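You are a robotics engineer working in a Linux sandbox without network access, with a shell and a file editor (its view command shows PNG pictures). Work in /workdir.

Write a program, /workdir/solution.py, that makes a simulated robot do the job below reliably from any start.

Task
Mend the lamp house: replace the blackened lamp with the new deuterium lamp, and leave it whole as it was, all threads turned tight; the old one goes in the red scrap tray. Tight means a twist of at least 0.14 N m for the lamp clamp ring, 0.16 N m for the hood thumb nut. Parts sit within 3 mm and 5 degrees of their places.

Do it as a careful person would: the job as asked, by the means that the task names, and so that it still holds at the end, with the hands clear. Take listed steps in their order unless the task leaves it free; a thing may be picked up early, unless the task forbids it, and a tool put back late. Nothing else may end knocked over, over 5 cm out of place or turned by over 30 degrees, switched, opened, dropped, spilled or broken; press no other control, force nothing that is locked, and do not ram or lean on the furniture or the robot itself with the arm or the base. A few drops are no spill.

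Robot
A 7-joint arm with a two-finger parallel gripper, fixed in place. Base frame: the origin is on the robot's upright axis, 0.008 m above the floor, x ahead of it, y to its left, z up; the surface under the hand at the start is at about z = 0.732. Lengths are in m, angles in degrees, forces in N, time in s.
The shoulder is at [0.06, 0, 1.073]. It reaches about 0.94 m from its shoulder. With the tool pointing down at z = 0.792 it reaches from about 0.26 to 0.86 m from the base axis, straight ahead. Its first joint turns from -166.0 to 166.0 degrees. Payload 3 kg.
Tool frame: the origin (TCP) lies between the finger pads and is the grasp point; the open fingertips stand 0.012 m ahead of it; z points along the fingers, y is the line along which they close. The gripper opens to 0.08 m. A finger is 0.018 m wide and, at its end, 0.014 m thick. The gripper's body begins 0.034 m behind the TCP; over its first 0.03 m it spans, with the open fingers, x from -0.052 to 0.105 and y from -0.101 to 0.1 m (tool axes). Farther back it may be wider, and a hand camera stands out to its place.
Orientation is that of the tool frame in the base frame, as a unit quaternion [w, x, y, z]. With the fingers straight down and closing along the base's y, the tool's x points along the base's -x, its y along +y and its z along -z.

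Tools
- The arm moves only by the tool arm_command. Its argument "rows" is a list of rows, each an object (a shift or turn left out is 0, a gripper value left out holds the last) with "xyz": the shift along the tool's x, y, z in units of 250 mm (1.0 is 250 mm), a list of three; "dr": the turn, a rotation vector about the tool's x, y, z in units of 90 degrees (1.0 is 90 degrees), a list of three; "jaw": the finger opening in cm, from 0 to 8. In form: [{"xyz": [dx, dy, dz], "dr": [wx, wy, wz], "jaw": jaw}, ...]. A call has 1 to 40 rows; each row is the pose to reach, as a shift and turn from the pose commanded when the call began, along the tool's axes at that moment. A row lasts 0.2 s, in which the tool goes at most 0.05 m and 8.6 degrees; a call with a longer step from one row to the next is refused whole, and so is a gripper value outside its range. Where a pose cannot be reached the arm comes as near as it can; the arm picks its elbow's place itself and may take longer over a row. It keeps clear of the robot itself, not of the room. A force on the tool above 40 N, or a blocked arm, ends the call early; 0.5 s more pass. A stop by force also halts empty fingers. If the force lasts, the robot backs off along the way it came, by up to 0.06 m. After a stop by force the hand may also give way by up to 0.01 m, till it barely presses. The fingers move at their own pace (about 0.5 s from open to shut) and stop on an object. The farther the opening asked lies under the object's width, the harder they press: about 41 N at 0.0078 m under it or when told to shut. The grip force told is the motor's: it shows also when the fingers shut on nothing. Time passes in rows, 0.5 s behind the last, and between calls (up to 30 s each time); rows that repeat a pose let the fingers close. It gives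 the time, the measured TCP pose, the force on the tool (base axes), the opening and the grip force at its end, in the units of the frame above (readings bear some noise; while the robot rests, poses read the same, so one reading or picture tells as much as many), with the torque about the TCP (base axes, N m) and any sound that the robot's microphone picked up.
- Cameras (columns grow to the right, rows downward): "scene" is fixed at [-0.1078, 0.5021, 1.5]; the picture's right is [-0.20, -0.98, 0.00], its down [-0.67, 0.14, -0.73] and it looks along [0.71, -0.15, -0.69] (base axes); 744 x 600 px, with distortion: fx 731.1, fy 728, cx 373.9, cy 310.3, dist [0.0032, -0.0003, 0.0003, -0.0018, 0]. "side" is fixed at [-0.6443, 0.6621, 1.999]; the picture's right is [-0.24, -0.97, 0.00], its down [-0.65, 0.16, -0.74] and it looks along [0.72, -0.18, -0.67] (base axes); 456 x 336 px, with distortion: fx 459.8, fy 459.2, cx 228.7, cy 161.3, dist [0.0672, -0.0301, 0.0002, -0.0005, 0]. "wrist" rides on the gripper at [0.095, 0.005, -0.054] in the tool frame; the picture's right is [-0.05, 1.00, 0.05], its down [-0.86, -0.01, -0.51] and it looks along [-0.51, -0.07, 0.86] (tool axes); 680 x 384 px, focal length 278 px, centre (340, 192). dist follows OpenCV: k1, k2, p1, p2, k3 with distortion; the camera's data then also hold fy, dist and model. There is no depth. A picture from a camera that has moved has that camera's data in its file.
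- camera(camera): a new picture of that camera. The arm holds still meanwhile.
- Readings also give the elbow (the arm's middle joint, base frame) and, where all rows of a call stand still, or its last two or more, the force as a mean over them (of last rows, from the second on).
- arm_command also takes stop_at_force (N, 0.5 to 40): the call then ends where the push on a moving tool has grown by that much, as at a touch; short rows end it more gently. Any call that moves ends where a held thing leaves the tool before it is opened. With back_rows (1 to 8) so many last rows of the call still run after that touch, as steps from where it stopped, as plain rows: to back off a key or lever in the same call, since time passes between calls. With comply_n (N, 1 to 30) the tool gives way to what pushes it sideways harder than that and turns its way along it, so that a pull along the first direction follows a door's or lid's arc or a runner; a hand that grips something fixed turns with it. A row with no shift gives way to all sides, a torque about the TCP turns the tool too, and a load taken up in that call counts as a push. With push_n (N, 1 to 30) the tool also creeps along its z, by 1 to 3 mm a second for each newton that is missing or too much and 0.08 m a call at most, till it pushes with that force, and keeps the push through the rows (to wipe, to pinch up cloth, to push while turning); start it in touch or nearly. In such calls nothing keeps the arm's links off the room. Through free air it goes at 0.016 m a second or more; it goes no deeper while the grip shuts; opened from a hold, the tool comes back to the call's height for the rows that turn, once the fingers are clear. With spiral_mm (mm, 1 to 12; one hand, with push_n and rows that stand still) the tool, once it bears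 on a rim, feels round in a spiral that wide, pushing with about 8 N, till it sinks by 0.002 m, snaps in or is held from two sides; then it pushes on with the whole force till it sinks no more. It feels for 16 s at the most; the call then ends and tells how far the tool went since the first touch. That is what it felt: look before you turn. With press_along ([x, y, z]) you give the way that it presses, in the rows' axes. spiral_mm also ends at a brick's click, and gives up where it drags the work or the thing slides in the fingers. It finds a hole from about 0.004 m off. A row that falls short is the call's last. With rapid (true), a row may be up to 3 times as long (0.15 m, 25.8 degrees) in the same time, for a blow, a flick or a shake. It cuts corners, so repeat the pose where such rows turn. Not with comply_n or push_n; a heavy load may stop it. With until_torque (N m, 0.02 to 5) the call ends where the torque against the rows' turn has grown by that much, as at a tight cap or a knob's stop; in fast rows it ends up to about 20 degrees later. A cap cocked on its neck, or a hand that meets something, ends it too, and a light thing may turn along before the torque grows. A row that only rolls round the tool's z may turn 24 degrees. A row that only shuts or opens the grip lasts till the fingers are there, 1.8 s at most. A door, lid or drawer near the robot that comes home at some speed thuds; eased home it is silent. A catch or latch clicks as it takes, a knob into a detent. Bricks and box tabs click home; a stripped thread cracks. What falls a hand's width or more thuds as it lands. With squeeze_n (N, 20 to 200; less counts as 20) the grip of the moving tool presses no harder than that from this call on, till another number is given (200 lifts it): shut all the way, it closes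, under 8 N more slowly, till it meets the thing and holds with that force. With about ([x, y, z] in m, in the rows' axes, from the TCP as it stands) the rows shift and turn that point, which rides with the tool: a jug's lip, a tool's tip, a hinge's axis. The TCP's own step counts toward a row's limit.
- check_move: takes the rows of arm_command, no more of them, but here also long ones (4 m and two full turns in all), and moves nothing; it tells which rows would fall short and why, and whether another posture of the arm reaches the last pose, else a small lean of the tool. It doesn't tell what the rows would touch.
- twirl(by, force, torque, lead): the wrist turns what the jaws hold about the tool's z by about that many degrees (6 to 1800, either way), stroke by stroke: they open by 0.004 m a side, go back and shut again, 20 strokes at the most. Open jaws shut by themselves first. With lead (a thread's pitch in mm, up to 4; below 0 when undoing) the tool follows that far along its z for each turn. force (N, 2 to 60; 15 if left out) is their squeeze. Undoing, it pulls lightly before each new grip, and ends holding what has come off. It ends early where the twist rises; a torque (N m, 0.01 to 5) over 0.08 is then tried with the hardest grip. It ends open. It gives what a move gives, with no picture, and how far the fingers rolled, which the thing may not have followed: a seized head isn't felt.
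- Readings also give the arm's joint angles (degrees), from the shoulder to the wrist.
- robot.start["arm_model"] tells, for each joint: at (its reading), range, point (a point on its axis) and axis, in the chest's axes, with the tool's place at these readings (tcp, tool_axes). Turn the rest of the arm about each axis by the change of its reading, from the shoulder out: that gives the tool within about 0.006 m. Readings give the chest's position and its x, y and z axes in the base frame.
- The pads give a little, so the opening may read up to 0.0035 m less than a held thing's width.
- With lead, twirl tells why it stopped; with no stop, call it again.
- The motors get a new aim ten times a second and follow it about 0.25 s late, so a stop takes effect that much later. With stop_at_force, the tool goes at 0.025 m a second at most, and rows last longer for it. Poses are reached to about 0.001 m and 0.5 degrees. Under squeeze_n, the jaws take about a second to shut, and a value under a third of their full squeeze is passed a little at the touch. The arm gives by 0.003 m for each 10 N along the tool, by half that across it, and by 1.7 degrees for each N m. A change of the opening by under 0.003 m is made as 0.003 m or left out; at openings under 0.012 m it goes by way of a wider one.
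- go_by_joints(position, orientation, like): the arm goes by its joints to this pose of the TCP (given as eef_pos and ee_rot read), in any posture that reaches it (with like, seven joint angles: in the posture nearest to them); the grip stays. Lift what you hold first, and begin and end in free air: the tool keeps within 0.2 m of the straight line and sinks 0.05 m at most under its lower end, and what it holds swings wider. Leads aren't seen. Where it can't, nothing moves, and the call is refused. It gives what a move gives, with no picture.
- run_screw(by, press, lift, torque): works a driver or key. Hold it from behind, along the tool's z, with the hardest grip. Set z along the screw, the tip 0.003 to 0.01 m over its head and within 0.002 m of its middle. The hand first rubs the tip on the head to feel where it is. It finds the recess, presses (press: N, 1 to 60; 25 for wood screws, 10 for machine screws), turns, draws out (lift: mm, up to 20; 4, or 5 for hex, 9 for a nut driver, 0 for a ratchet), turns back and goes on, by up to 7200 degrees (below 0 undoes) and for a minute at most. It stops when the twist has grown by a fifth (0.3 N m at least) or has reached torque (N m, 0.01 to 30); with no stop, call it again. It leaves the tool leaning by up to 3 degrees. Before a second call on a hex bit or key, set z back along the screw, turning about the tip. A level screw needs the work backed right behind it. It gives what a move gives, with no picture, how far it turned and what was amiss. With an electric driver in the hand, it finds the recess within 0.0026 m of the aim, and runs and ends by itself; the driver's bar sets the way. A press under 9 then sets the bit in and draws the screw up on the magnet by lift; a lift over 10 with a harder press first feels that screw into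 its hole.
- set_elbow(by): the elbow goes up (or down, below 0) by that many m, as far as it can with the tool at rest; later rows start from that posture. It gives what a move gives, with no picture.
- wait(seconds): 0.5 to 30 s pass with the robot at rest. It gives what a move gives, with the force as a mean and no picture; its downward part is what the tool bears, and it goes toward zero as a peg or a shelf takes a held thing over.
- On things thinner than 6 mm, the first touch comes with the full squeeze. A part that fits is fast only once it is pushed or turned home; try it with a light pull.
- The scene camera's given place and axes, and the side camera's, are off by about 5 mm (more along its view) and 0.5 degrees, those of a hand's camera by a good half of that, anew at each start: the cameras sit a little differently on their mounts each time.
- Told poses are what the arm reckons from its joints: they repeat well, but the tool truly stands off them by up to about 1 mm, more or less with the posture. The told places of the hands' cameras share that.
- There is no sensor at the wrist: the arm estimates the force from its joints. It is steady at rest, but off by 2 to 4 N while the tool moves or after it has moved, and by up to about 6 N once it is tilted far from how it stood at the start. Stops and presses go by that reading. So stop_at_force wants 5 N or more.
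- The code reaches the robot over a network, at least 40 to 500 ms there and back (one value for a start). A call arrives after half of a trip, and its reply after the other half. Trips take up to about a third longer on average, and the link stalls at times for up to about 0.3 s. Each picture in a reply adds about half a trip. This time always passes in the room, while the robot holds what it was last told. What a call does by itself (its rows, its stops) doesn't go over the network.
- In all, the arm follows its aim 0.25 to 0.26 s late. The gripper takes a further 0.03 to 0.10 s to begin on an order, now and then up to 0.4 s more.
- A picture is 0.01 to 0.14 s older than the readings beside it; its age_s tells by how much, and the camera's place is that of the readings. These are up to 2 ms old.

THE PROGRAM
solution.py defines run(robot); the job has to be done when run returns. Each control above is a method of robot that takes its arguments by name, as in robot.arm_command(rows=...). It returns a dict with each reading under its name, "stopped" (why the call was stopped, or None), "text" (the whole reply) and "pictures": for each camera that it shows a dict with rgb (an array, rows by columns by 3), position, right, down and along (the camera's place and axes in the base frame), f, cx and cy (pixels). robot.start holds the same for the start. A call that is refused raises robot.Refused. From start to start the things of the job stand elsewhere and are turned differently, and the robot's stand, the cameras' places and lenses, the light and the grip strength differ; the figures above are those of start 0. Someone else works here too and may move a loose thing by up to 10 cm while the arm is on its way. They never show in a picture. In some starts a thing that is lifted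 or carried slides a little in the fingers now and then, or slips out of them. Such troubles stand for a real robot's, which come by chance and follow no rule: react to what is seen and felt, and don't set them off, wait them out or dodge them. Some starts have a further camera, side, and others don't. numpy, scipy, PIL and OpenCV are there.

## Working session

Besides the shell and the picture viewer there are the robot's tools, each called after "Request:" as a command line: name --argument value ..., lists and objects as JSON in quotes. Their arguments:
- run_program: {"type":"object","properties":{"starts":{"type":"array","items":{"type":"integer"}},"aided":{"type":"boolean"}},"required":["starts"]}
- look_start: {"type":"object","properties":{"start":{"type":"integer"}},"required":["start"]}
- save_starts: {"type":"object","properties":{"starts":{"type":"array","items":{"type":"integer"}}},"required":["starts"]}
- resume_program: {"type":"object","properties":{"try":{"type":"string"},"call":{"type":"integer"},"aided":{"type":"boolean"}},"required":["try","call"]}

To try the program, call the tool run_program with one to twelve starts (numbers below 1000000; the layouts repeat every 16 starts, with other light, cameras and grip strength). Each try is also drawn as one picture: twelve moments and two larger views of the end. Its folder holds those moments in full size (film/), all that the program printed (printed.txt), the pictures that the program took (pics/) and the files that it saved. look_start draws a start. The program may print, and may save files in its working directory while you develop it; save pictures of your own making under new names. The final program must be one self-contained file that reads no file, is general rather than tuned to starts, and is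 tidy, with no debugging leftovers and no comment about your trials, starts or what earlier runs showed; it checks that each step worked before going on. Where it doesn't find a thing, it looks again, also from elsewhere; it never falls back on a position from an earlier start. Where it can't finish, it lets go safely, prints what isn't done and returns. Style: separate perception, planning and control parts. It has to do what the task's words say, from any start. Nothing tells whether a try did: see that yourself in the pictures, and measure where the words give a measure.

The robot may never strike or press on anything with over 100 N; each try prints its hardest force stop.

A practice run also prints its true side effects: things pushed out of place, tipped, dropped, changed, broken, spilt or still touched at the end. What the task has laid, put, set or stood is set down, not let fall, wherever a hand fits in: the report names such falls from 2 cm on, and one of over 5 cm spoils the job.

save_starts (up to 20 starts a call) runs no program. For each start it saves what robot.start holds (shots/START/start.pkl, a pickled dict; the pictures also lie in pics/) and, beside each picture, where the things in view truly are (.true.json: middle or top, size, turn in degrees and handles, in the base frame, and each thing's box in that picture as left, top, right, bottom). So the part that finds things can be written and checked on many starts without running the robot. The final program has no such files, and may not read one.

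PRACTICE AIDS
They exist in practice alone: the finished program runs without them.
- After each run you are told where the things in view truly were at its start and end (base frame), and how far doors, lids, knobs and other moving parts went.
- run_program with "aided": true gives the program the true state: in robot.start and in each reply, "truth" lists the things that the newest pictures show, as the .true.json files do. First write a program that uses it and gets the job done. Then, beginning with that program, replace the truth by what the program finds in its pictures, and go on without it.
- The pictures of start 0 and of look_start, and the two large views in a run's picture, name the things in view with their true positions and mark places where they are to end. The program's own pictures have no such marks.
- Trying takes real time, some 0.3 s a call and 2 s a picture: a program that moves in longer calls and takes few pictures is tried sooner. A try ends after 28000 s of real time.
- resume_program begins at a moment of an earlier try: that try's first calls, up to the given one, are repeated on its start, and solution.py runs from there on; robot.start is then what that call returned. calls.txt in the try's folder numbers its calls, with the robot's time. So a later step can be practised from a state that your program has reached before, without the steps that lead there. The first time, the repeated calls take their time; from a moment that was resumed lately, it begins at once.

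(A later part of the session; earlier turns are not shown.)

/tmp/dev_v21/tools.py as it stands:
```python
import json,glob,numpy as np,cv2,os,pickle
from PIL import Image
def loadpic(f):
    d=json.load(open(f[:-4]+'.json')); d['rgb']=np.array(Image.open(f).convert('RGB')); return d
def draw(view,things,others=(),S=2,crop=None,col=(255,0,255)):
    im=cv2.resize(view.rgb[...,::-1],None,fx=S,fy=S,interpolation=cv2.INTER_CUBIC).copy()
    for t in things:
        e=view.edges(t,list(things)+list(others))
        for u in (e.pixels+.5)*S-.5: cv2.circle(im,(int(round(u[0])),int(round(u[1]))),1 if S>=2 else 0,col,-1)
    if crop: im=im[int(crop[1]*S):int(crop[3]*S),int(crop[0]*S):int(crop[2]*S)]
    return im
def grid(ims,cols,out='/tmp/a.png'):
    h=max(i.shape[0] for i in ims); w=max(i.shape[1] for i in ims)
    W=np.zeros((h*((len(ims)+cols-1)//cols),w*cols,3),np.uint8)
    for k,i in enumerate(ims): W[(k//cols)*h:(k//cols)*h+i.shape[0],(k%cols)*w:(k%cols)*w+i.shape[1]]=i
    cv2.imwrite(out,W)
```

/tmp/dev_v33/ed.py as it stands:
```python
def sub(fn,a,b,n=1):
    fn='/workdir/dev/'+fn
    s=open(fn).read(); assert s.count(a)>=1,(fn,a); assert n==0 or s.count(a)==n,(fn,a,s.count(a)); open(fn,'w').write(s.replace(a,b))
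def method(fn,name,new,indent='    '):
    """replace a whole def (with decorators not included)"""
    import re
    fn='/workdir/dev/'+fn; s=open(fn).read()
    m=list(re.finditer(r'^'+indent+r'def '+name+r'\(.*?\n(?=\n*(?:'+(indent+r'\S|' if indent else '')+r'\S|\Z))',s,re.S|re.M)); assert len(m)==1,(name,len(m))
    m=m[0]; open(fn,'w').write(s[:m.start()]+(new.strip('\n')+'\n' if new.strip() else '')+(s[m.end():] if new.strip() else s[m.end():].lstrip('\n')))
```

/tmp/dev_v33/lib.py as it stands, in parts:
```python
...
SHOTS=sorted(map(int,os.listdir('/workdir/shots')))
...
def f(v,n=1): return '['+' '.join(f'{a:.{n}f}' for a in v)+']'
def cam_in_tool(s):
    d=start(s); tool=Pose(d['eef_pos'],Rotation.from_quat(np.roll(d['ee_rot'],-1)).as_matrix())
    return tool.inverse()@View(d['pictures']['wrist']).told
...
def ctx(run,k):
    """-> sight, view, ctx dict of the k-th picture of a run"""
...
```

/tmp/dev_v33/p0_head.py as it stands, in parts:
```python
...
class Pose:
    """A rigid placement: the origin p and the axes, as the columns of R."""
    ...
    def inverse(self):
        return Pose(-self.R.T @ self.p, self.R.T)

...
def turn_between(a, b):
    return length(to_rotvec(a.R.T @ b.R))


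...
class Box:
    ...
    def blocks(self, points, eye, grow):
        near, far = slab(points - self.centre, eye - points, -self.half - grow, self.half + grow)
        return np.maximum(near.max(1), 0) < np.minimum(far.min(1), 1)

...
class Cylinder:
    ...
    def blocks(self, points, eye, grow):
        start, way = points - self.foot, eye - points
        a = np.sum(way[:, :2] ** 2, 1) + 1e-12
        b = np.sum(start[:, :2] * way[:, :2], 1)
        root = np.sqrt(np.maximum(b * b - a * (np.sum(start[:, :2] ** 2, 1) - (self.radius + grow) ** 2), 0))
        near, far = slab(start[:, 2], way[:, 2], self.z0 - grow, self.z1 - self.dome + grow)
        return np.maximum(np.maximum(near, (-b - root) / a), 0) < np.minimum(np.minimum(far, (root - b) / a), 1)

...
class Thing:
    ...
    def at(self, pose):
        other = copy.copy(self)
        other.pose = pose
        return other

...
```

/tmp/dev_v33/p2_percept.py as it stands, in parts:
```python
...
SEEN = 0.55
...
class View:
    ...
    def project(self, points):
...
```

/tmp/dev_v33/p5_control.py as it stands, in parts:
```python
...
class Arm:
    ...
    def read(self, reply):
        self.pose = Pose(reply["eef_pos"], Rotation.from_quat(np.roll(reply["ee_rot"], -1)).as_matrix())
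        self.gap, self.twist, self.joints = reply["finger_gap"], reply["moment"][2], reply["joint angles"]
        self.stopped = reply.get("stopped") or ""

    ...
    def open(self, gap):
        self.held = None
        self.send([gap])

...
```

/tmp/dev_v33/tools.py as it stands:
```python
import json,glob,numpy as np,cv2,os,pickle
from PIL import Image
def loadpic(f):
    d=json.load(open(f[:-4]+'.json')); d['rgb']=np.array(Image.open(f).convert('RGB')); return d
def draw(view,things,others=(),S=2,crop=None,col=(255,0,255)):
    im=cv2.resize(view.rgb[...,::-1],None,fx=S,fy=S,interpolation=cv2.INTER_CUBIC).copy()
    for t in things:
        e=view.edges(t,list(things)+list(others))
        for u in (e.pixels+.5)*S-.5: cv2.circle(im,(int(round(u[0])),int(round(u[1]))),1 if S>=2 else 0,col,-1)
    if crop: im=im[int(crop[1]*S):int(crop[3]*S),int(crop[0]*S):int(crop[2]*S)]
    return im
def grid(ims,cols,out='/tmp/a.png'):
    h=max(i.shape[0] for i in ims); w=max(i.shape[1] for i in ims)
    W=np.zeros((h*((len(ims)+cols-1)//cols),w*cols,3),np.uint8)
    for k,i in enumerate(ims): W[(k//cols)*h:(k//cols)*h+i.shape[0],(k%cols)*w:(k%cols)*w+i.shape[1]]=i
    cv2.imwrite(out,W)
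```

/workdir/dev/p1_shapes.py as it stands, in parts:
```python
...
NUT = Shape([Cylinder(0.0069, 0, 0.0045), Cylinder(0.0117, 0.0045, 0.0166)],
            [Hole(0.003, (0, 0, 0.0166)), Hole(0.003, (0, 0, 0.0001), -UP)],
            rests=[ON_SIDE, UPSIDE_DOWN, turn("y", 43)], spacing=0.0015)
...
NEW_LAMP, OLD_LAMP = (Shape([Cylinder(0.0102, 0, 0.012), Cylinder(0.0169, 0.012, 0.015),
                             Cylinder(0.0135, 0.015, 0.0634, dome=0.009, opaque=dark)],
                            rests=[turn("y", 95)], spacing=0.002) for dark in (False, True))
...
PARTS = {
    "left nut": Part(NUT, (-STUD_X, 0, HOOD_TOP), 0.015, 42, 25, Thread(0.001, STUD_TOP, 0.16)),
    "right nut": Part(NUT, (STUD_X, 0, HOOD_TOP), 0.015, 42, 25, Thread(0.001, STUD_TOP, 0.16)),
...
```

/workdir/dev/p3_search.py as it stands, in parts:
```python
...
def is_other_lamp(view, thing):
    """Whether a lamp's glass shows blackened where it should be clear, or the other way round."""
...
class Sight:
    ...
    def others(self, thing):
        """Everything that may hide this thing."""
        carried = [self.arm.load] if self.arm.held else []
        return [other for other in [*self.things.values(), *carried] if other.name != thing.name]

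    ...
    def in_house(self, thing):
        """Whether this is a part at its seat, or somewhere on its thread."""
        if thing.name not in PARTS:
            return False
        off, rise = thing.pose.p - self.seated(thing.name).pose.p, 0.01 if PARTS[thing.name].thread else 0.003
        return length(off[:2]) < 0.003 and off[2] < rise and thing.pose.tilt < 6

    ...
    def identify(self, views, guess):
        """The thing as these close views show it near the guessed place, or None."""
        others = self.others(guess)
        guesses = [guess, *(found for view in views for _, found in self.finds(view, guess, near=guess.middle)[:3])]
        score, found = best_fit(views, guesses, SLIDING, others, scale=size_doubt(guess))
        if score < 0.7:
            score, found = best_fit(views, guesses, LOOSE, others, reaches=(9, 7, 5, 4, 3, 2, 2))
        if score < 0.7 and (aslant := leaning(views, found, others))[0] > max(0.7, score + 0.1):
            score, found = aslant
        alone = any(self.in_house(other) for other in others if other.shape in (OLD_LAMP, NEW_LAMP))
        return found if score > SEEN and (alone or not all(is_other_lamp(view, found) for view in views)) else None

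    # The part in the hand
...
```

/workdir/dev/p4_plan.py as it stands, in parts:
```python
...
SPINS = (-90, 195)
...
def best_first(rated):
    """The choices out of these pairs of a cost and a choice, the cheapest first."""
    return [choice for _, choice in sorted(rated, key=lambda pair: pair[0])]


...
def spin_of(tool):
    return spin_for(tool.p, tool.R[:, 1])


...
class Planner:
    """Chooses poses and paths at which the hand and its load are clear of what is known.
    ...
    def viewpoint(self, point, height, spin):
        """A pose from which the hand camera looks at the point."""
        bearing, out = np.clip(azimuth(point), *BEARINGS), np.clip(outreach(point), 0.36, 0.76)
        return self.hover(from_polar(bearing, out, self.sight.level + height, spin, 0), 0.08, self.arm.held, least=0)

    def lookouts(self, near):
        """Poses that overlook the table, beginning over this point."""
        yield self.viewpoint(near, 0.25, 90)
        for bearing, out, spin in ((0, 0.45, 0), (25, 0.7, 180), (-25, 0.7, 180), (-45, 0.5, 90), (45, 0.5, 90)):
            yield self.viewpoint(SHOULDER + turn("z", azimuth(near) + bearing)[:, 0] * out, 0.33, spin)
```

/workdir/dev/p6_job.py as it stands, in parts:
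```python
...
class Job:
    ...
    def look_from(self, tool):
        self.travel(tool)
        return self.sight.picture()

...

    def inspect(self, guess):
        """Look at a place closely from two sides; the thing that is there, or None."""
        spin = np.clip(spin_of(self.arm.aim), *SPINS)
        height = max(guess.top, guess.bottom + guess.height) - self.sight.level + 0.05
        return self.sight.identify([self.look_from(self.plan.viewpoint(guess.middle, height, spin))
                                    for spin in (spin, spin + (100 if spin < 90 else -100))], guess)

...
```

```bash
cd /workdir; cat dev/lib.py; ls runs/036_start306/pics | head -5; grep -n "inspect" runs/036_start306/log.txt | cut -c1-220 | head -20
```

```text
import sys,time; sys.path.insert(0,'/workdir/dev')
from tools import *; from summ import truth
for _f in sorted(glob.glob('/workdir/dev/p[0-9]_*.py')): exec(compile(open(_f).read(),_f,'exec'))
SHOTS=sorted(map(int,os.listdir('/workdir/shots')))
def start(s): return pickle.load(open(f'/workdir/shots/{s}/start.pkl','rb'))
def f(v,n=1): return '['+' '.join(f'{a:.{n}f}' for a in v)+']'
def cam_in_tool(s):
    d=start(s); tool=Pose(d['eef_pos'],Rotation.from_quat(np.roll(d['ee_rot'],-1)).as_matrix())
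    return tool.inverse()@View(d['pictures']['wrist']).told
def wview(fn,s,gap,mount):
    v=View(loadpic(fn)); tool=v.told@cam_in_tool(s).inverse(); v.hand=fingers_at(tool,gap); m=np.array(mount,float); m[:3]/=1e3
    return v.mount(m),tool
SHAPES = {k: v for k, v in list(globals().items()) if isinstance(v, Shape)}
def unpack(t): return Thing(t[0], SHAPES[t[1]], Pose(t[2], t[3]), t[4])
def ctxs(run): return pickle.load(open(f'/workdir/runs/{run}/ctx.pkl','rb'))
def ctx(run,k):
    """-> sight, view, ctx dict of the k-th picture of a run"""
    C=ctxs(run); c=C[k]; fs=sorted((x for x in glob.glob(f'/workdir/runs/{run}/pics/*.png') if '/000_' not in x),key=lambda x:int(x.split('/')[-1].split('_')[0]))
    arm=Arm.__new__(Arm); arm.pose=arm.aim=Pose(*c['pose']); arm.gap=c['gap']; arm.held=c['held'] and unpack(c['held'])
    S=Sight.__new__(Sight); S.arm=arm; S.mounts=c['mounts']; S.level=c['level']; S.things={t[0]:unpack(t) for t in c['things']}; S.lost={t[0]:unpack(t) for t in c['lost']}
    S.table=next((x['table'] for x in C[::-1] if x['table'] is not None),np.zeros((0,3)))
    c['file']=fs[len(fs)-len(C)+k]; v=View(loadpic(c['file'])).mount(S.mounts[c['camera']]); v.hand=(fingers_at if c['camera']=='wrist' else hand_at)(Pose(*c['hand']),c['gap'])
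    return S,v,c
000_scene.json
000_scene.png
000_side.json
000_side.png
000_wrist.json
50:[27 t=56]   inspect new lamp@[408.5 490.2 751.3] yaw=55.9 tilt=95.0 -> new lamp@[408.7 489.4 751.3] yaw=54.2 tilt=95.0 cpu=1.8
423:[293 t=565]   inspect left nut@[666.5 349.3 732.8] yaw=-0.0 tilt=0.0 -> left nut@[664.4 352.1 732.8] yaw=-0.0 tilt=0.0 cpu=2.1
490:[332 t=639]   inspect clamp ring@[700.7 27.2 732.8] yaw=-0.0 tilt=0.0 -> clamp ring@[700.9 27.1 732.8] yaw=0.0 tilt=0.0 cpu=1.2
582:[384 t=741]   inspect new lamp@[509.9 490.2 732.8] yaw=-0.0 tilt=0.0 -> new lamp@[503.5 495.4 736.9] yaw=-41.1 tilt=30.2 cpu=2.5
674:[438 t=844]   inspect heat shield@[557.0 560.9 760.7] yaw=153.7 tilt=90.0 -> heat shield@[556.8 561.3 760.7] yaw=153.6 tilt=90.0 cpu=2.2
796:[511 t=985]   inspect right nut@[68.6 789.1 732.8] yaw=-0.0 tilt=0.0 -> None cpu=1.6
811:[516 t=998]   inspect right nut@[659.1 109.3 830.7] yaw=30.8 tilt=90.0 -> None cpu=0.9
823:[521 t=1007]   inspect right nut@[610.9 195.6 732.8] yaw=-0.0 tilt=0.0 -> None cpu=1.3
834:[526 t=1014]   inspect right nut@[622.1 72.9 744.5] yaw=47.4 tilt=90.0 -> None cpu=0.8
847:[530 t=1023]   inspect right nut@[451.4 549.1 761.9] yaw=-178.9 tilt=90.0 -> None cpu=0.9
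858:[534 t=1031]   inspect right nut@[647.4 137.4 819.1] yaw=-0.0 tilt=0.0 -> None cpu=0.8
872:[541 t=1045]   inspect right nut@[484.1 782.6 744.5] yaw=-3.0 tilt=90.0 -> None cpu=1.8
886:[545 t=1054]   inspect right nut@[610.0 186.3 830.7] yaw=-72.0 tilt=90.0 -> None cpu=1.6
905:[552 t=1076]   inspect right nut@[591.8 585.5 744.5] yaw=44.2 tilt=90.0 -> None cpu=1.4
916:[556 t=1082]   inspect right nut@[591.8 501.6 775.9] yaw=50.7 tilt=90.0 -> None cpu=1.4
929:[560 t=1090]   inspect right nut@[662.9 133.4 819.1] yaw=-0.0 tilt=0.0 -> None cpu=0.8
957:[568 t=1120]   inspect right nut@[428.5 506.6 761.9] yaw=74.3 tilt=90.0 -> None cpu=0.8
978:[576 t=1146]   inspect right nut@[450.8 496.8 744.5] yaw=73.7 tilt=90.0 -> right nut@[448.2 499.6 744.0] yaw=-103.4 tilt=90.5 cpu=0.9
1028:[596 t=1190]   inspect right nut@[468.7 529.5 761.7] yaw=135.4 tilt=90.0 -> None cpu=0.7
1049:[604 t=1211]   inspect right nut@[629.1 196.7 744.5] yaw=-157.6 tilt=90.0 -> None cpu=1.7
```

```bash
cd /workdir; cat > /tmp/t1.py <<'E'
exec(open('/workdir/dev/lib.py').read())
from PIL import Image
tiles=[]
for k in (98,99,136,137,139,140,152,153):
    S,v,c=ctx('036_start306',k)
    T=[t for t in c['truth'] if 'thumb nut' in t['name'] and 'centre' in t]
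    print(k,[(t['name'],np.round(t['centre'],4),t.get('tilt')) for t in T])
    t=min(T,key=lambda t:abs((t.get('tilt') or 0)-42),default=None)
    p=np.array(t['centre']) if t else p
    u=v.project(p[None])[0].astype(int)
    im=np.array(Image.open(c['file']).convert('RGB'))
    im=np.pad(im,((100,100),(100,100),(0,0)))
    u=np.clip(u,0,[679,383])
    tiles.append(cv2.resize(im[u[1]+30:u[1]+170,u[0]+30:u[0]+170],None,fx=2.2,fy=2.2,interpolation=cv2.INTER_CUBIC))
Image.fromarray(np.vstack([np.hstack(tiles[0::2]),np.hstack(tiles[1::2])])).save('/tmp/miss1.png')
E
python3 /tmp/t1.py
```

```text
98 [('hood thumb nut', array([0.465, 0.362, 0.743]), 42), ('hood thumb nut', array([0.618, 0.188, 0.743]), 42)]
99 [('hood thumb nut', array([0.465, 0.362, 0.743]), 42), ('hood thumb nut', array([0.618, 0.188, 0.743]), 42)]
136 [('hood thumb nut', array([0.465, 0.362, 0.743]), 42), ('hood thumb nut', array([0.618, 0.188, 0.743]), 42)]
137 [('hood thumb nut', array([0.465, 0.362, 0.743]), 42), ('hood thumb nut', array([0.618, 0.188, 0.743]), 42)]
139 [('hood thumb nut', array([0.465, 0.362, 0.743]), 42), ('hood thumb nut', array([0.618, 0.188, 0.743]), 42)]
140 [('hood thumb nut', array([0.465, 0.362, 0.743]), 42), ('hood thumb nut', array([0.618, 0.188, 0.743]), 42)]
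152 [('hood thumb nut', array([0.465, 0.362, 0.743]), 42), ('hood thumb nut', array([0.618, 0.188, 0.743]), 42)]
153 [('hood thumb nut', array([0.465, 0.362, 0.743]), 42), ('hood thumb nut', array([0.618, 0.188, 0.743]), 42)]
```

View /tmp/miss1.png

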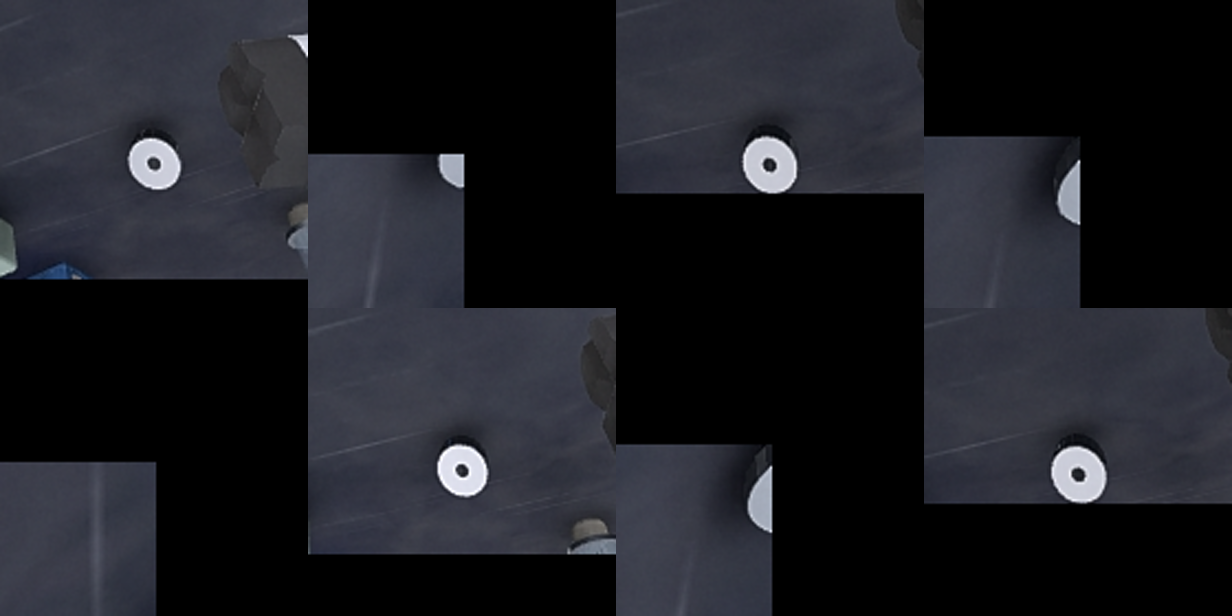

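```bash
cd /workdir; sed -i 's/    t=min(T.*/    t={"centre":[0.618,0.188,0.743]}/; /print(k/d' /tmp/t1.py; python3 /tmp/t1.py; grep -n "left nut" runs/036_start306/log.txt | cut -c1-200 | sed -n 1,40p
```

```text
52:[28 t=59] STEP 1 take off the left nut
53:[28 t=59] mount [-2.7 -0.8 -3.7] [0.49 -0.10 0.15] 0.7328 1.017335766423357 base@[606.2 440.9 732.8] yaw=-39.0 tilt=0.0 leaflet@[614.1 576.5 732.8] yaw=-47.2 tilt=30.0 tray@[834.9 282.3 732.8] yaw=
54:[28 t=59]   leeway left nut@[564.7 474.5 844.4] yaw=-39.0 tilt=0.0 -> (0.8599, (-90, 194)) cpu=0.6
55:[28 t=59]   grasp left nut@[564.7 474.5 844.4] yaw=-39.0 tilt=0.0 None -> [564.7 474.5 859.9] spin=52 tilt=0 cpu=0.6
60:[30 t=62]      fit on_seat 0.80 left nut d=[-0.0 0.1 0.1] [0.0 0.0 -0.0]
61:[30 t=62]   leeway left nut@[564.7 474.6 844.4] yaw=-39.0 tilt=0.0 -> (0.8599, (-90, 194)) cpu=0.6
62:[30 t=62]   grasp left nut@[564.7 474.6 844.4] yaw=-39.0 tilt=0.0 None -> [564.7 474.6 859.9] spin=52 tilt=0 cpu=0.6
63:[30 t=62]   approach left nut  -> [564.7 474.6 859.9] spin=52 tilt=0 cpu=1.4
68:[34 t=69]   take_hold left nut None -> left nut@[564.7 474.6 844.4] yaw=-39.0 tilt=0.0 cpu=1.4
69:[34 t=69]   leeway left nut@[564.7 474.6 844.4] yaw=-39.0 tilt=0.0 -> (0.8599, (-90, 194)) cpu=0.5
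98:[62 t=146]     PIC 9 wrist left nut:true-est=[0 -0 -1] tilt 0/0
99:[62 t=146]      fit learn_grip 0.86 left nut d=[0.2 -0.1 -0.5] [-0.0 0.0 0.0]
101:[64 t=149]     PIC 10 wrist left nut:true-est=[0 0 -1] tilt 0/0
102:[64 t=149]   pick left nut -> None cpu=2.2
103:[64 t=149]   parking left nut@[0.0 0.0 15.2] yaw=96.2 tilt=179.9 -> [446.3 341.0 748.0] spin=180 tilt=-0 cpu=0.1
105:[66 t=152]     PIC 11 wrist left nut:true-est=[1 0 -1] tilt 0/0
388:[271 t=523]   grasp left nut@[446.6 341.2 732.8] yaw=-54.5 tilt=0.0 None -> [446.6 341.2 748.1] spin=10 tilt=0 cpu=0.2
391:[273 t=526]      fit track 0.93 left nut d=[-0.3 0.1 0.0] [0.0 0.0 0.0]
392:[273 t=526]   grasp left nut@[446.3 341.3 732.8] yaw=-54.5 tilt=0.0 None -> [446.3 341.3 748.1] spin=10 tilt=0 cpu=0.1
393:[273 t=526]   approach left nut  -> [446.3 341.3 748.1] spin=10 tilt=0 cpu=0.5
398:[277 t=534]   take_hold left nut None -> left nut@[446.3 341.3 732.8] yaw=-54.5 tilt=0.0 cpu=0.5
399:[278 t=534]     PIC 34 wrist left nut:true-est=[-0 -0 -0] tilt 0/0
400:[278 t=534]      fit learn_grip 0.97 left nut d=[-0.2 0.1 -0.3] [-0.0 0.0 -0.0]
402:[280 t=537]     PIC 35 wrist left nut:true-est=[0 -1 -1] tilt 0/0
403:[280 t=537]   pick left nut -> None cpu=0.6
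409:[285 t=552]   lose left nut@[659.3 356.2 738.8] yaw=-148.9 tilt=45.0 -> None cpu=0.0
410:[285 t=552] STAGED left nut at base t45
414:[288 t=557]   finds  left nut@[659.3 356.2 738.8] yaw=-148.9 tilt=45.0 -> ((0.8047, left nut@[666.5 349.3 732.8] yaw=-0.0 tilt=0.0), (0.4982, left nut@[556.7 261.0 749.7] yaw=180.0 tilt=180.0)) cp
420:[293 t=565]   finds  left nut@[666.5 349.3 732.8] yaw=-0.0 tilt=0.0 -> ((0.7041, left nut@[666.9 348.8 732.8] yaw=-0.0 tilt=0.0)) cpu=0.6
421:[293 t=565]   finds  left nut@[666.5 349.3 732.8] yaw=-0.0 tilt=0.0 -> ((0.5774, left nut@[668.0 393.4 744.5] yaw=-38.4 tilt=90.0), (0.5715, left nut@[663.1 351.5 732.8] yaw=-0.0 tilt=0.0)) cpu=1.
422:[293 t=565]      fit identify 0.73 left nut d=[-2.1 2.8 0.0] [0.0 0.0 0.0]
423:[293 t=565]   inspect left nut@[666.5 349.3 732.8] yaw=-0.0 tilt=0.0 -> left nut@[664.4 352.1 732.8] yaw=-0.0 tilt=0.0 cpu=2.1
424:[293 t=565]   look_for left nut@[659.3 356.2 738.8] yaw=-148.9 tilt=45.0 -> left nut@[664.4 352.1 732.8] yaw=-0.0 tilt=0.0 cpu=4.2
425:[293 t=565]   leeway left nut@[0.0 0.0 15.3] yaw=-38.9 tilt=180.0 -> (0.8599, (-90, 194)) cpu=0.3
426:[293 t=565]   grasp left nut@[664.4 352.1 732.8] yaw=-0.0 tilt=0.0 [564.6 473.6 850.1] spin=-82 tilt=180 -> [664.4 352.1 748.1] spin=111 tilt=0 cpu=0.5
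428:[295 t=570]     PIC 39 wrist left nut:true-est=[-1 -0 2] tilt 42/0
429:[295 t=570]      fit track 0.74 left nut d=[-0.3 -0.8 0.0] [0.0 0.0 -0.0]
430:[295 t=570]   leeway left nut@[0.0 0.0 15.3] yaw=-38.9 tilt=180.0 -> (0.8599, (-90, 194)) cpu=0.3
431:[295 t=570]   grasp left nut@[664.1 351.3 732.8] yaw=-0.0 tilt=0.0 [564.6 473.6 850.1] spin=-82 tilt=180 -> [664.1 351.3 748.1] spin=111 tilt=0 cpu=0.5
432:[295 t=570]   approach left nut  -> [664.1 351.3 748.1] spin=111 tilt=0 cpu=1.1
```

View /tmp/miss1.png

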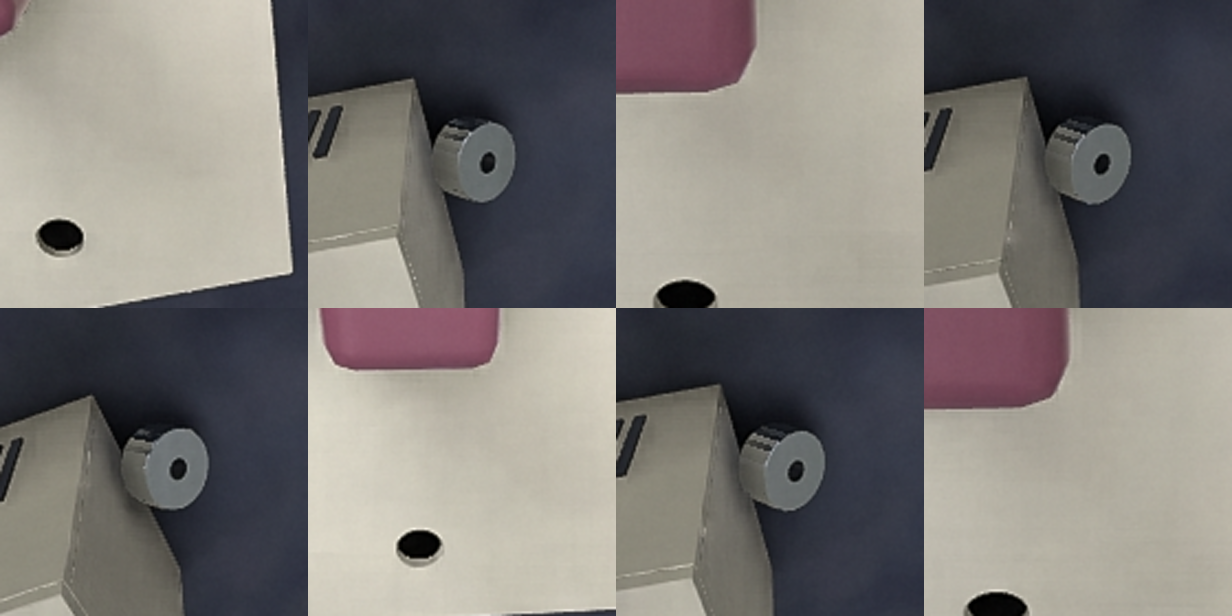

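```bash
cd /workdir; cat dev/ed.py; cat > /tmp/e.py <<'E'
exec(open('/workdir/dev/ed.py').read())
sub('p4_plan.py','''    def lookouts(self, near):''','''    def close_ups(self, thing):
        """Two poses from which the hand camera sees the thing closely and unhindered, from different sides."""
        sight, rated = self.sight, []
        height = max(thing.top, thing.bottom + thing.height) - sight.level + 0.05
        for spin in range(*SPINS, 20):
            tool = self.viewpoint(thing.middle, height, spin)
            eye = (tool @ sight.tool_from_camera.inverse()).p
            hidden = np.any([other.blocks(thing.cloud, eye, 0) for other in sight.others(thing)], axis=0).mean()
            rated.append((1000 * hidden + abs(spin - spin_of(self.arm.aim)), tool))
        first, *rest = best_first(rated)
        return first, next(tool for tool in rest if turn_between(first, tool) > 70)

    def lookouts(self, near):''')
method('p6_job.py','inspect','''    def inspect(self, guess):
        """Look at a place closely from two sides; the thing that is there, or None."""
        return self.sight.identify([self.look_from(tool) for tool in self.plan.close_ups(guess)], guess)
''')
E
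python3 /tmp/e.py; grep -n -A5 "def inspect" dev/p6_job.py; grep -n "SEEN" dev/p2_percept.py; grep -n "settles" dev/p[0-9]*.py
```

```text
def sub(fn,a,b,n=1):
    fn='/workdir/dev/'+fn
    s=open(fn).read(); assert s.count(a)>=1,(fn,a); assert n==0 or s.count(a)==n,(fn,a,s.count(a)); open(fn,'w').write(s.replace(a,b))
def method(fn,name,new,indent='    '):
    """replace a whole def (with decorators not included)"""
    import re
    fn='/workdir/dev/'+fn; s=open(fn).read()
    m=list(re.finditer(r'^'+indent+r'def '+name+r'\(.*?\n(?=\n*(?:'+(indent+r'\S|' if indent else '')+r'\S|\Z))',s,re.S|re.M)); assert len(m)==1,(name,len(m))
    m=m[0]; open(fn,'w').write(s[:m.start()]+(new.strip('\n')+'\n' if new.strip() else '')+(s[m.end():] if new.strip() else s[m.end():].lstrip('\n')))
138:    def inspect(self, guess):
139-        """Look at a place closely from two sides; the thing that is there, or None."""
140-        return self.sight.identify([self.look_from(tool) for tool in self.plan.close_ups(guess)], guess)
141-
142-    def locate(self, name, viewpoint):
143-        """The thing as it is seen now, from this pose or, failing that, from elsewhere."""
6:SEEN = 0.55
dev/p1_shapes.py:50:# foot it is gripped and how hard, from what lean it settles when it is let go,
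dev/p1_shapes.py:52:Part = namedtuple("Part", "shape seat grip squeeze settles thread", defaults=[None])
dev/p4_plan.py:331:        for rest, spot, off in itertools.product((0, 90, 180), spots, np.linspace(0, PARTS[held.name].settles, 6)):
```

```bash
cd /workdir; cat dev/h2.py; cat dev/p5_control.py
```

```text
def HOOK(job, i):
    if i != 7: return
    S, arm, plan = job.sight, job.arm, job.plan
    rng = np.random.default_rng(int(S.level * 1e6))
    for name in ['left nut', 'clamp ring', 'new lamp', 'heat shield', 'right nut', 'clamp ring', 'new lamp']:
        info = {}
        def stage():
            job.find_lost(); job.pick(name); held = arm.held
            for _ in range(400):
                ob = S.things.get(rng.choice(['base', 'base', 'holder', 'hood', 'tray']))
                if ob is None: continue
                way = turn('z', rng.uniform(0, 360))[:, 0]; spin, tilt = rng.uniform(*SPINS), rng.choice([0, -30, 45, 55, 60])
                for s in np.arange(0.03, 0.16, 0.001):
                    place = at_height(ob.middle + s * way, S.level + 0.001)
                    part = held.resting(tool_pose(place, spin, tilt).R @ held.pose.R, place)
                    if ob.distance(part.cloud).min() > 0.002: break
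                tool = part.pose @ held.pose.inverse()
                if in_reach(tool, 0.02) and all(plan.clearance(tool.shifted(z * UP), arm.gap + .013, held, dip=0.004, margins=NARROW_MARGINS) >= 0 for z in (.0012, .02, .04, .06)): break
            else:
                raise Mishap('no staging')
            job.travel(plan.hover(tool, arm.gap, held)); arm.ease(tool, 0.002); part = arm.load
            job.let_go(part); S.lose(part); info['t'] = f'{name} at {ob.name} t{tilt}'; _log('STAGED', info['t'])
        if not job.attempt(stage): continue
        t0 = _L['clock']
        def recover():
            job.fetch(name, partial(job.entry, name)); job.park()
        ok = job.attempt(recover)
        print(f"[{info['t']}: {'ok' if ok else 'FAILED'} {_L['clock'] - t0:.0f}s @{_L['n']}]", end=' ')
        if not ok: break
    raise SystemExit
_trace(Planner, 'pinch')
_run = run
def run(robot):
    try: _run(robot)
    except SystemExit: pass
# =============================================================================
# Control
# =============================================================================

RESOLUTION, CREEP = 0.0001, 0.001
TOUCH, PULL = 6, 14
SNUG = 0.3


def between(start, goal, step, angle=8.0):
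    """Poses on the straight way to the goal, no farther apart than the step and the angle."""
    n = int(max(length(goal.p - start.p) / step, turn_between(start, goal) / angle)) + 1
    return [part_way(start, goal, i / n) for i in range(1, n + 1)]


class Arm:
    """The arm and its gripper: `pose` as measured, `aim` as commanded, and the part `held`, in the tool frame."""

    def __init__(self, robot):
        self.robot = robot
        self.held, self.gripping = None, False
        self.read(robot.start)
        self.aim = self.pose

    def read(self, reply):
        self.pose = Pose(reply["eef_pos"], Rotation.from_quat(np.roll(reply["ee_rot"], -1)).as_matrix())
        self.gap, self.twist, self.joints = reply["finger_gap"], reply["moment"][2], reply["joint angles"]
        self.stopped = reply.get("stopped") or ""

    @property
    def load(self):
        return self.held.at(self.pose @ self.held.pose)

    @property
    def spin_range(self):
        """The spins that the last joint allows in this posture."""
        low, high = self.robot.start["arm_model"]["range"][6]
        return spin_of(self.aim) + self.joints[6] - np.array([high - 5, low + 5])

    def send(self, steps, **options):
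        """Go through these tool poses; a number among them is an opening for the fingers."""
        rows, goal, spin, gap = [], self.aim, np.zeros(3), self.gap
        for step in steps:
            if isinstance(step, Pose):
                goal = Pose(self.aim.p + np.round((step.p - self.aim.p) / RESOLUTION) * RESOLUTION, step.R)
                short = to_rotvec(self.aim.R.T @ step.R)
                spin = min(short, short * (1 - 360 / max(length(short), 1e-6)), key=lambda way: length(way - spin))
            rows.append({"xyz": list(self.aim.local(goal.p) / 0.25), "dr": list(spin / 90)})
            if not isinstance(step, Pose):
                rows[-1]["jaw"], self.gripping = 100 * step, step == 0
        self.read(self.robot.arm_command(rows=rows, **options))
        arrived = not self.stopped and is_near(self.pose, goal, 0.007, 3)
        self.aim = goal if arrived else self.aim_at_stop(goal, spin) if "row's line" in self.stopped else self.pose
        if self.held and (self.gap < gap - 0.005 or "held thing left" in self.stopped):
            part, self.held = self.load, None
            raise Slip(part)
        if not (arrived or "asked" in self.stopped or "stop_at_force" in options and "force" in self.stopped):
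            raise Mishap("the arm was stopped" if self.stopped else "the arm fell short of its pose")

    def aim_at_stop(self, goal, spin):
        """The pose on the way to the goal that is as far along as the tool got."""
        shift, axis = goal.p - self.aim.p, spin / (length(spin) + 1e-6)
        return Pose(self.aim.p + shift * (shift @ (self.pose.p - self.aim.p)) / (shift @ shift + 1e-12),
                    self.aim.R @ from_rotvec(axis * (axis @ to_rotvec(self.aim.R.T @ self.pose.R))))

    def take_posture(self, joints, tool):
        """Go there by the joints; whether the arm found a way."""
        orientation = np.roll(Rotation.from_matrix(tool.R).as_quat(), 1)
        try:
            self.read(self.robot.go_by_joints(position=list(tool.p), orientation=list(orientation), like=joints))
        except self.robot.Refused:
            return False
        self.aim = self.pose
        return is_near(self.pose, tool, 0.01, 3)

    def raise_elbow(self):
        """Bring the elbow back up where it has swung aside."""
        if abs(self.joints[2]) > 25:
            self.read(self.robot.set_elbow(by=0.3))

    def follow(self, path):
        """Travel through free air."""
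        step, angle = (0.03, 8) if self.held else (0.045, 18)
        fine = [pose for a, b in zip([self.aim, *path], path) for pose in between(a, b, step / 4, angle / 4)]
        poses = [self.aim]
        for pose, following in zip(fine, fine[1:]):
            if not is_near(poses[-1], following, step, angle):
                poses.append(pose)
        poses = poses[1:] + [path[-1]] * 2
        for first in range(0, len(poses), 40):
            self.send(poses[first:first + 40], rapid=not self.held)
        self.raise_elbow()
        self.aim = part_way(self.aim, self.pose, 0.15 if length(self.pose.p - self.aim.p) < 0.0015 else 0.7)

    def ease(self, goal, step=3 * CREEP, force=TOUCH, expected=None):
        """Go there gently, and tell whether something is in the way. An unexpected touch is tried twice."""
        for _ in range(8):
            before = self.pose.p
            poses = between(self.aim, goal, step, 2)
            self.send(poses[:40], stop_at_force=force)
            if not self.stopped and len(poses) <= 40:
                return False
            if self.stopped and (length(self.pose.p - before) < 0.001
                                 or expected and length(self.pose.p - expected.p) < 0.002):
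                break
        return True

    def land(self, goal, depth=0.012):
        """Lower the tool until it bears on something; how far over the goal that was."""
        if self.aim.p[2] - goal.p[2] < 0.012 or not self.ease(goal.shifted(0.006 * UP), 2 * CREEP):
            self.ease(goal.shifted(-depth * UP), CREEP, expected=goal)
        return self.pose.p[2] - goal.p[2]

    def move(self, goal):
        self.send([*between(self.aim, goal, 0.01), goal])

    def shift(self, by):
        self.move(self.aim.shifted(by))

    def open(self, gap):
        self.held = None
        self.send([gap])

    def shut(self, squeeze):
        self.send([0.0, self.aim], squeeze_n=squeeze)


class Strokes:
    """Turns the part between the fingers on its upright thread, stroke by stroke, within the hand's leeway."""

    def __init__(self, arm, part, leeway):
        self.arm, self.name, self.thread, self.width = arm, part.name, PARTS[part.name].thread, arm.gap
        self.lowest, self.low, self.high = leeway.height, *np.clip(leeway.spins, *arm.spin_range)
        self.origin, self.foot = arm.aim.p, at_height(arm.aim.p, part.pose.p[2])
        self.grip = PARTS[part.name].grip * part.scale

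    def climb(self, degrees):
        return degrees / 360 * self.thread.pitch

    def pose(self, spin, turned=0.0):
        """The tool at this spin, at the height that the thread has when it is turned on by so much."""
        return tool_pose(at_height(self.foot, max(self.lowest, self.foot[2] + self.climb(turned) + self.grip)), spin)

    def arc(self, end, step, follow=False):
        """Poses from this spin to another. With `follow`, they climb with the thread."""
        start = spin_of(self.arm.aim)
        spins = np.linspace(start, end, int(abs(end - start) / step) + 2)[1:]
        return [self.pose(spin, (spin - start) * follow) for spin in spins]

    def centre(self):
        """Make sure of the grip, and follow the axis to which it draws the hand, without walking the house along."""
        arm, closing = self.arm, self.arm.aim.R[:, 1]
        if abs(arm.gap - self.width) > 0.004:
            raise Mishap(f"the fingers have lost the {self.name} on its thread")
        self.foot += (0.5 * (arm.pose.p - arm.aim.p) - 0.1 * (self.foot - self.origin)) @ closing * closing

    def regrip(self, spin):
        way = self.arc(spin, 23)
        self.arm.send([self.pose(spin_of(self.arm.aim)), self.width + STROKE_PLAY, *way, way[-1], 0.0], rapid=True)
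        self.centre()

    def turn_to(self, spin, step, **options):
        """Turn the part; by how much that was."""
        start = spin_of(self.arm.aim)
        self.arm.send(self.arc(spin, step, follow=True), rapid=step > 8, **options)
        turned = spin_of(self.arm.aim) - start
        self.foot[2] += self.climb(turned)
        if abs(turned) > 20:
            self.centre()
        return abs(turned)

    def comes_off(self):
        """Pull lightly, and tell whether the part came along."""
        before = self.arm.pose.p[2]
        self.arm.move(Pose(at_height(self.arm.aim.p, before + 0.004), self.arm.aim.R))
        return self.arm.pose.p[2] - before > 0.0022

    def undo(self):
        """Turn the part until it comes off; the height of its foot then."""
        for _ in range(int(LONGEST_THREAD / self.climb(self.high - self.low))):
            self.regrip(self.low)
            self.turn_to(self.high, 23)
            below = self.arm.aim.p[2] - self.foot[2]
            if self.comes_off():
                self.centre()
                return self.arm.pose.p[2] - below
        raise Mishap(f"the {self.name} does not come undone")

    def catches(self):
        """Give the part its first turns, pressed lightly on the thread; whether that then holds it."""
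        self.grip = self.arm.aim.p[2] - self.foot[2] - 0.0007
        for stroke in range(1 + int(180 / (self.high - self.low))):
            if stroke:
                self.regrip(self.high)
            self.turn_to(self.low, 12)
            if not self.comes_off():
                return True
        self.arm.send([pose.shifted(0.004 * UP) for pose in self.arc(self.high, 23)], rapid=True)
        return False

    def proves_tight(self):
        """Let go with the arm at rest: the drop in the twist is what the part bore. If too little, hold again."""
        twist = self.arm.twist
        self.arm.send([self.width + STROKE_PLAY])
        if twist - self.arm.twist > self.thread.tight + 0.05:
            return True
        self.arm.send([0.0])
        return False

    def tighten(self):
        """Run the part down, in small steps once it feels snug, until it proves tight; the height of its foot then."""
        top, steps, idle = self.foot[2], 0, []
        while self.foot[2] > top - LONGEST_THREAD:
            spin = spin_of(self.arm.aim)
            if spin < self.low + 3 or not idle:
                self.regrip(self.high)
                idle.append(self.arm.twist)
            elif steps:
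                self.turn_to(spin - 3, 4)
                steps -= 1
                if self.arm.twist - np.median(idle) > self.thread.tight + 0.06:
                    if self.proves_tight():
                        return self.foot[2]
                    steps += 2
            else:
                self.turn_to(self.low, 8, until_torque=SNUG)
                if self.arm.stopped or self.arm.twist - np.median(idle) > SNUG:
                    steps = 7
                else:
                    idle.append(self.arm.twist)
        raise Mishap(f"the {self.name} does not come tight")
```

```bash
cd /workdir; cat > /tmp/e.py <<'E'
exec(open('/workdir/dev/ed.py').read())
sub('p1_shapes.py','0.015, 42, 25, Thread','0.015, 42, 20, Thread',2)
sub('p3_search.py','''        alone = any(self.in_house(other) for other in others if other.shape in (OLD_LAMP, NEW_LAMP))
        return found if score > SEEN and (alone or not all(is_other_lamp(view, found) for view in views)) else None
''','''        if score < (0.7 if guess.shape is NUT else SEEN):
            return None
        alone = any(self.in_house(other) for other in others if other.shape in (OLD_LAMP, NEW_LAMP))
        return found if alone or not all(is_other_lamp(view, found) for view in views) else None
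''')
E
python3 /tmp/e.py; (time python3 dev/plan_test.py job) 2>&1 | tail -8; (time python3 dev/plan_test.py fall) 2>&1 | tail -14; awk 'length>120' dev/p[0-9]_*.py
```

```text
12 9s 15.3(-90, 194) 15.3(-90, 194) 25.2(-68, -34) (True, ['g:s-51/t0/r0.69', 'P:s-50/t0/r0.73']) ('new lamp', (True, ['g:s-43/t0/r0.73', 'P:s-59/t0/r0.69']))
13 9s 15.2(-90, 194) 15.2(-90, 194) 25.0(-50, -16) (True, ['g:s-32/t0/r0.69', 'P:s-34/t0/r0.78']) ('new lamp', (True, ['g:s-61/t0/r0.73', 'P:s-80/t0/r0.69']))
14 9s 14.8(-90, 194) 14.8(-90, 194) 23.2(-46, -14) (True, ['g:s-30/t0/r0.62', 'P:s-31/t0/r0.71']) ('new lamp', (True, ['g:s-33/t0/r0.73', 'P:s-55/t0/r0.62']))
15 9s 14.6(-90, 194) 14.6(-90, 194) 22.6(-70, -38) (True, ['g:s-54/t-15/r0.74', 'P:s-16/t-15/r0.83']) ('new lamp', (True, ['g:s-52/t-5/r0.80', 'P:s-76/t-5/r0.74']))

real	2m27.859s
user	2m27.246s
sys	0m0.666s
Traceback (most recent call last):
  File "/workdir/dev/plan_test.py", line 45, in <module>
    rng=np.random.default_rng(int(sys.argv[2])); L=list(latest(7).items())
                                  ~~~~~~~~^^^
IndexError: list index out of range

real	0m0.369s
user	0m0.523s
sys	0m0.028s
```

```bash
cd /workdir; cat > /tmp/t2.py <<'E'
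exec(open('/workdir/dev/lib.py').read())
S,v,c=ctx('036_start306',98)
S.tool_from_camera=cam_in_tool(SHOTS[0]).inverse()
P=Planner(S,S.arm)
th=S.lost['right nut']; g=th.at(Pose((0.6109,0.1956,0.7328)))
t=time.time(); r=P.close_ups(g); print(time.time()-t,[(round(spin_of(x)),f(x.p*1e3)) for x in r], spin_of(S.arm.aim))
S,v,c=ctx('036_start306',99); print(spin_of(S.arm.aim))
E
python3 /tmp/t2.py; ls runs/036_start306; cat dev/debug.py | head -80
```

```text
0.3453803062438965 [(30, '[610.9 195.6 849.7]'), (170, '[610.9 195.6 849.7]')] 90.05229338744476
-10.146937036448037
calls.txt
ctx.pkl
film
film.png
log.txt
pics
printed.txt
solution.py
state-1.pkl
state0.pkl
state1.pkl
state2.pkl
state3.pkl
state4.pkl
state5.pkl
state6.pkl
state7.pkl


# ---------------------------------------------------------------- development only
import pickle, time, base64, traceback
def _f(v, n=1): return '[' + ' '.join(f'{a:.{n}f}' for a in v) + ']'
_L = {'n': 0, 'clock': 0, 'job': None}
_logf = open('log.txt', 'w')
def _log(*a): print(f"[{_L['n']} t={_L['clock']:.0f}]", *a, file=_logf, flush=True)
def _d(t):
    if isinstance(t, Thing): return f"{t.name}@{_f(t.pose.p * 1e3)} yaw={t.pose.yaw:.1f} tilt={t.pose.tilt:.1f}"
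    if isinstance(t, Pose): return f"{_f(t.p * 1e3)} spin={spin_of(t):.0f} tilt={tilt_of(t):.0f}"
    if isinstance(t, (list, tuple)): return '(' + ', '.join(_d(x) for x in t[:4]) + ')'
    if isinstance(t, float): return f"{t:.4f}"
    return '' if isinstance(t, View) or callable(t) else str(t)
def _trace(cls, *names):
    for n in names:
        def w(self, *a, _o=getattr(cls, n), _n=n, **k):
            t = time.process_time()
            try: r = _o(self, *a, **k)
            except Mishap as m:
                _log(' ', _n, *map(_d, a), 'MISHAP', m); raise
            _log(' ', _n, *map(_d, a), '->', _d(r), f'cpu={time.process_time() - t:.1f}') if not (_n == 'follow_grip' and not r or _n == 'follow_house' and r) else 0; return r
        setattr(cls, n, w)
_read = Arm.read
def _read2(self, r):
    _read(self, r); _L['clock'] = r['clock']; _L['reply'] = r; _L['n'] += 1
Arm.read = _read2
_send = Arm.send
def _send2(self, steps, **o):
    a0 = self.aim
    try: _send(self, steps, **o)
    except Mishap as m:
        if not isinstance(m, Slip): _log('   TEXT', _L['reply']['text'].replace('\n', ' | '), 'FROM', _d(a0), 'STEPS', *map(_d, steps))
        raise
    finally:
        r = _L['reply']
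        _log('    .', len(steps), {k: v for k, v in o.items() if k != 'rapid'} or '', _d(self.pose), 'e=' + _f((self.pose.p - self.aim.p) * 1e3), 'F=' + _f(r['wrist_force']), f"Mz={self.twist} gap={self.gap * 1e3:.1f} g={r['grip_force']}", (self.stopped or '')[:70], _f(r['joint angles'], 0) if abs(tilt_of(self.pose)) > 5 else '')
Arm.send = _send2
_re = Arm.raise_elbow
def _re2(self):
    n, j = _L['n'], self.joints; _re(self)
    if n != _L['n']: _log('    ELBOW', _f(j, 0), '->', _f(self.joints, 0), 'e=' + _f((self.pose.p - self.aim.p) * 1e3))
Arm.raise_elbow = _re2
_pic = Sight.picture
def _pic2(self, camera='wrist'):
    rb = self.robot
    class _R:
        def camera(_, **k):
            _L['cam'] = rb.camera(**k); return _L['cam']
    self.robot = _R()
    try: v = _pic(self, camera)
    finally: self.robot = rb
    _L['n'] += 1; T = _L['cam'].get('truth') or []
    if isinstance(T, dict): T = T.get('things') or [t for x in T.values() if isinstance(x, (list, dict)) for t in (x['things'] if isinstance(x, dict) else x)]
    _CTX.append(dict(n=_L['n'], camera=camera, pose=(self.arm.pose.p, self.arm.pose.R), hand=(v.hand.pose.p, v.hand.pose.R), gap=self.arm.gap, held=self.arm.held and _pack(self.arm.held), things=[_pack(t) for t in self.things.values()], lost=[_pack(t) for t in self.lost.values()], mounts={k: m.copy() for k, m in self.mounts.items()}, level=self.level, truth=T, table=self.table if len(_CTX) % 10 == 9 else None))
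    pickle.dump(_CTX, open('ctx.pkl', 'wb'))
    mine = [*self.things.values(), *([self.arm.load] if self.arm.held else [])]; out = []
    for t in T:
        key = _NAMES.get(t.get('name')); c = [m for m in mine if key and m.name.endswith(key)]
        if c and 'centre' in t and key != 'hood':
            m = min(c, key=lambda m: length(m.middle - t['centre'])); e = (np.array(t['centre']) - m.middle) * 1e3
            if length(e) > 2.5 or abs(t.get('tilt', 0) - m.pose.tilt) > 2.5 or (self.arm.held and m.name == self.arm.held.name): out.append(f"{m.name}:true-est={_f(e, 0)} tilt {t.get('tilt')}/{m.pose.tilt:.0f}" + (f" dyaw {wrap(t.get('yaw', 0) - m.pose.yaw, MARKS[m.shape].period):.0f}" if m.shape in MARKS else ''))
    _log('    PIC', len(_CTX) - 1, camera, *out); return v
_CTX = []
_NAMES = {'hood thumb nut': 'nut', 'lamp hood': 'hood', 'new deuterium lamp': 'new lamp', 'blackened lamp': 'old lamp', 'lamp clamp ring': 'ring', 'heat shield': 'shield', 'lamp heat shield': 'shield'}
Sight.picture = _pic2
_bf = best_fit
def best_fit(views, guesses, freedom, others, **o):
    guesses = list(guesses); r = _bf(views, guesses, freedom, others, **o); who = traceback.extract_stack(limit=2)[0].name
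    if r[1] is not None and who != 'finds' and r[1].shape not in MARKS.values(): _log('     fit', who, f'{r[0]:.2f}', r[1].name, 'd=' + _f((r[1].pose.p - guesses[0].pose.p) * 1e3), _f(to_rotvec(r[1].pose.R @ guesses[0].pose.R.T)))
    return r
_trace(Job, 'take_hold', 'park', 'set_in', 'feel', 'look_for', 'inspect', 'approach', 'pick')
_trace(Arm, 'land', 'take_posture'); _trace(Strokes, 'undo', 'tighten', 'catches', 'proves_tight'); _trace(Planner, 'grasp', 'parking', 'leeway')
_trace(Sight, 'finds', 'follow_grip', 'follow_house', 'measure_house', 'measure_parts', 'lose', 'find_house', 'is_square')
SHAPES = {k: v for k, v in list(globals().items()) if isinstance(v, Shape)}
def _pack(t): return (t.name, [k for k, v in SHAPES.items() if v is t.shape][0], t.pose.p.tolist(), t.pose.R.tolist(), float(t.scale))
def _unpack(t): return Thing(t[0], SHAPES[t[1]], Pose(t[2], t[3]), t[4])
_steps = Job.steps
def _steps2(self):
    S = self.sight; first = 0
```

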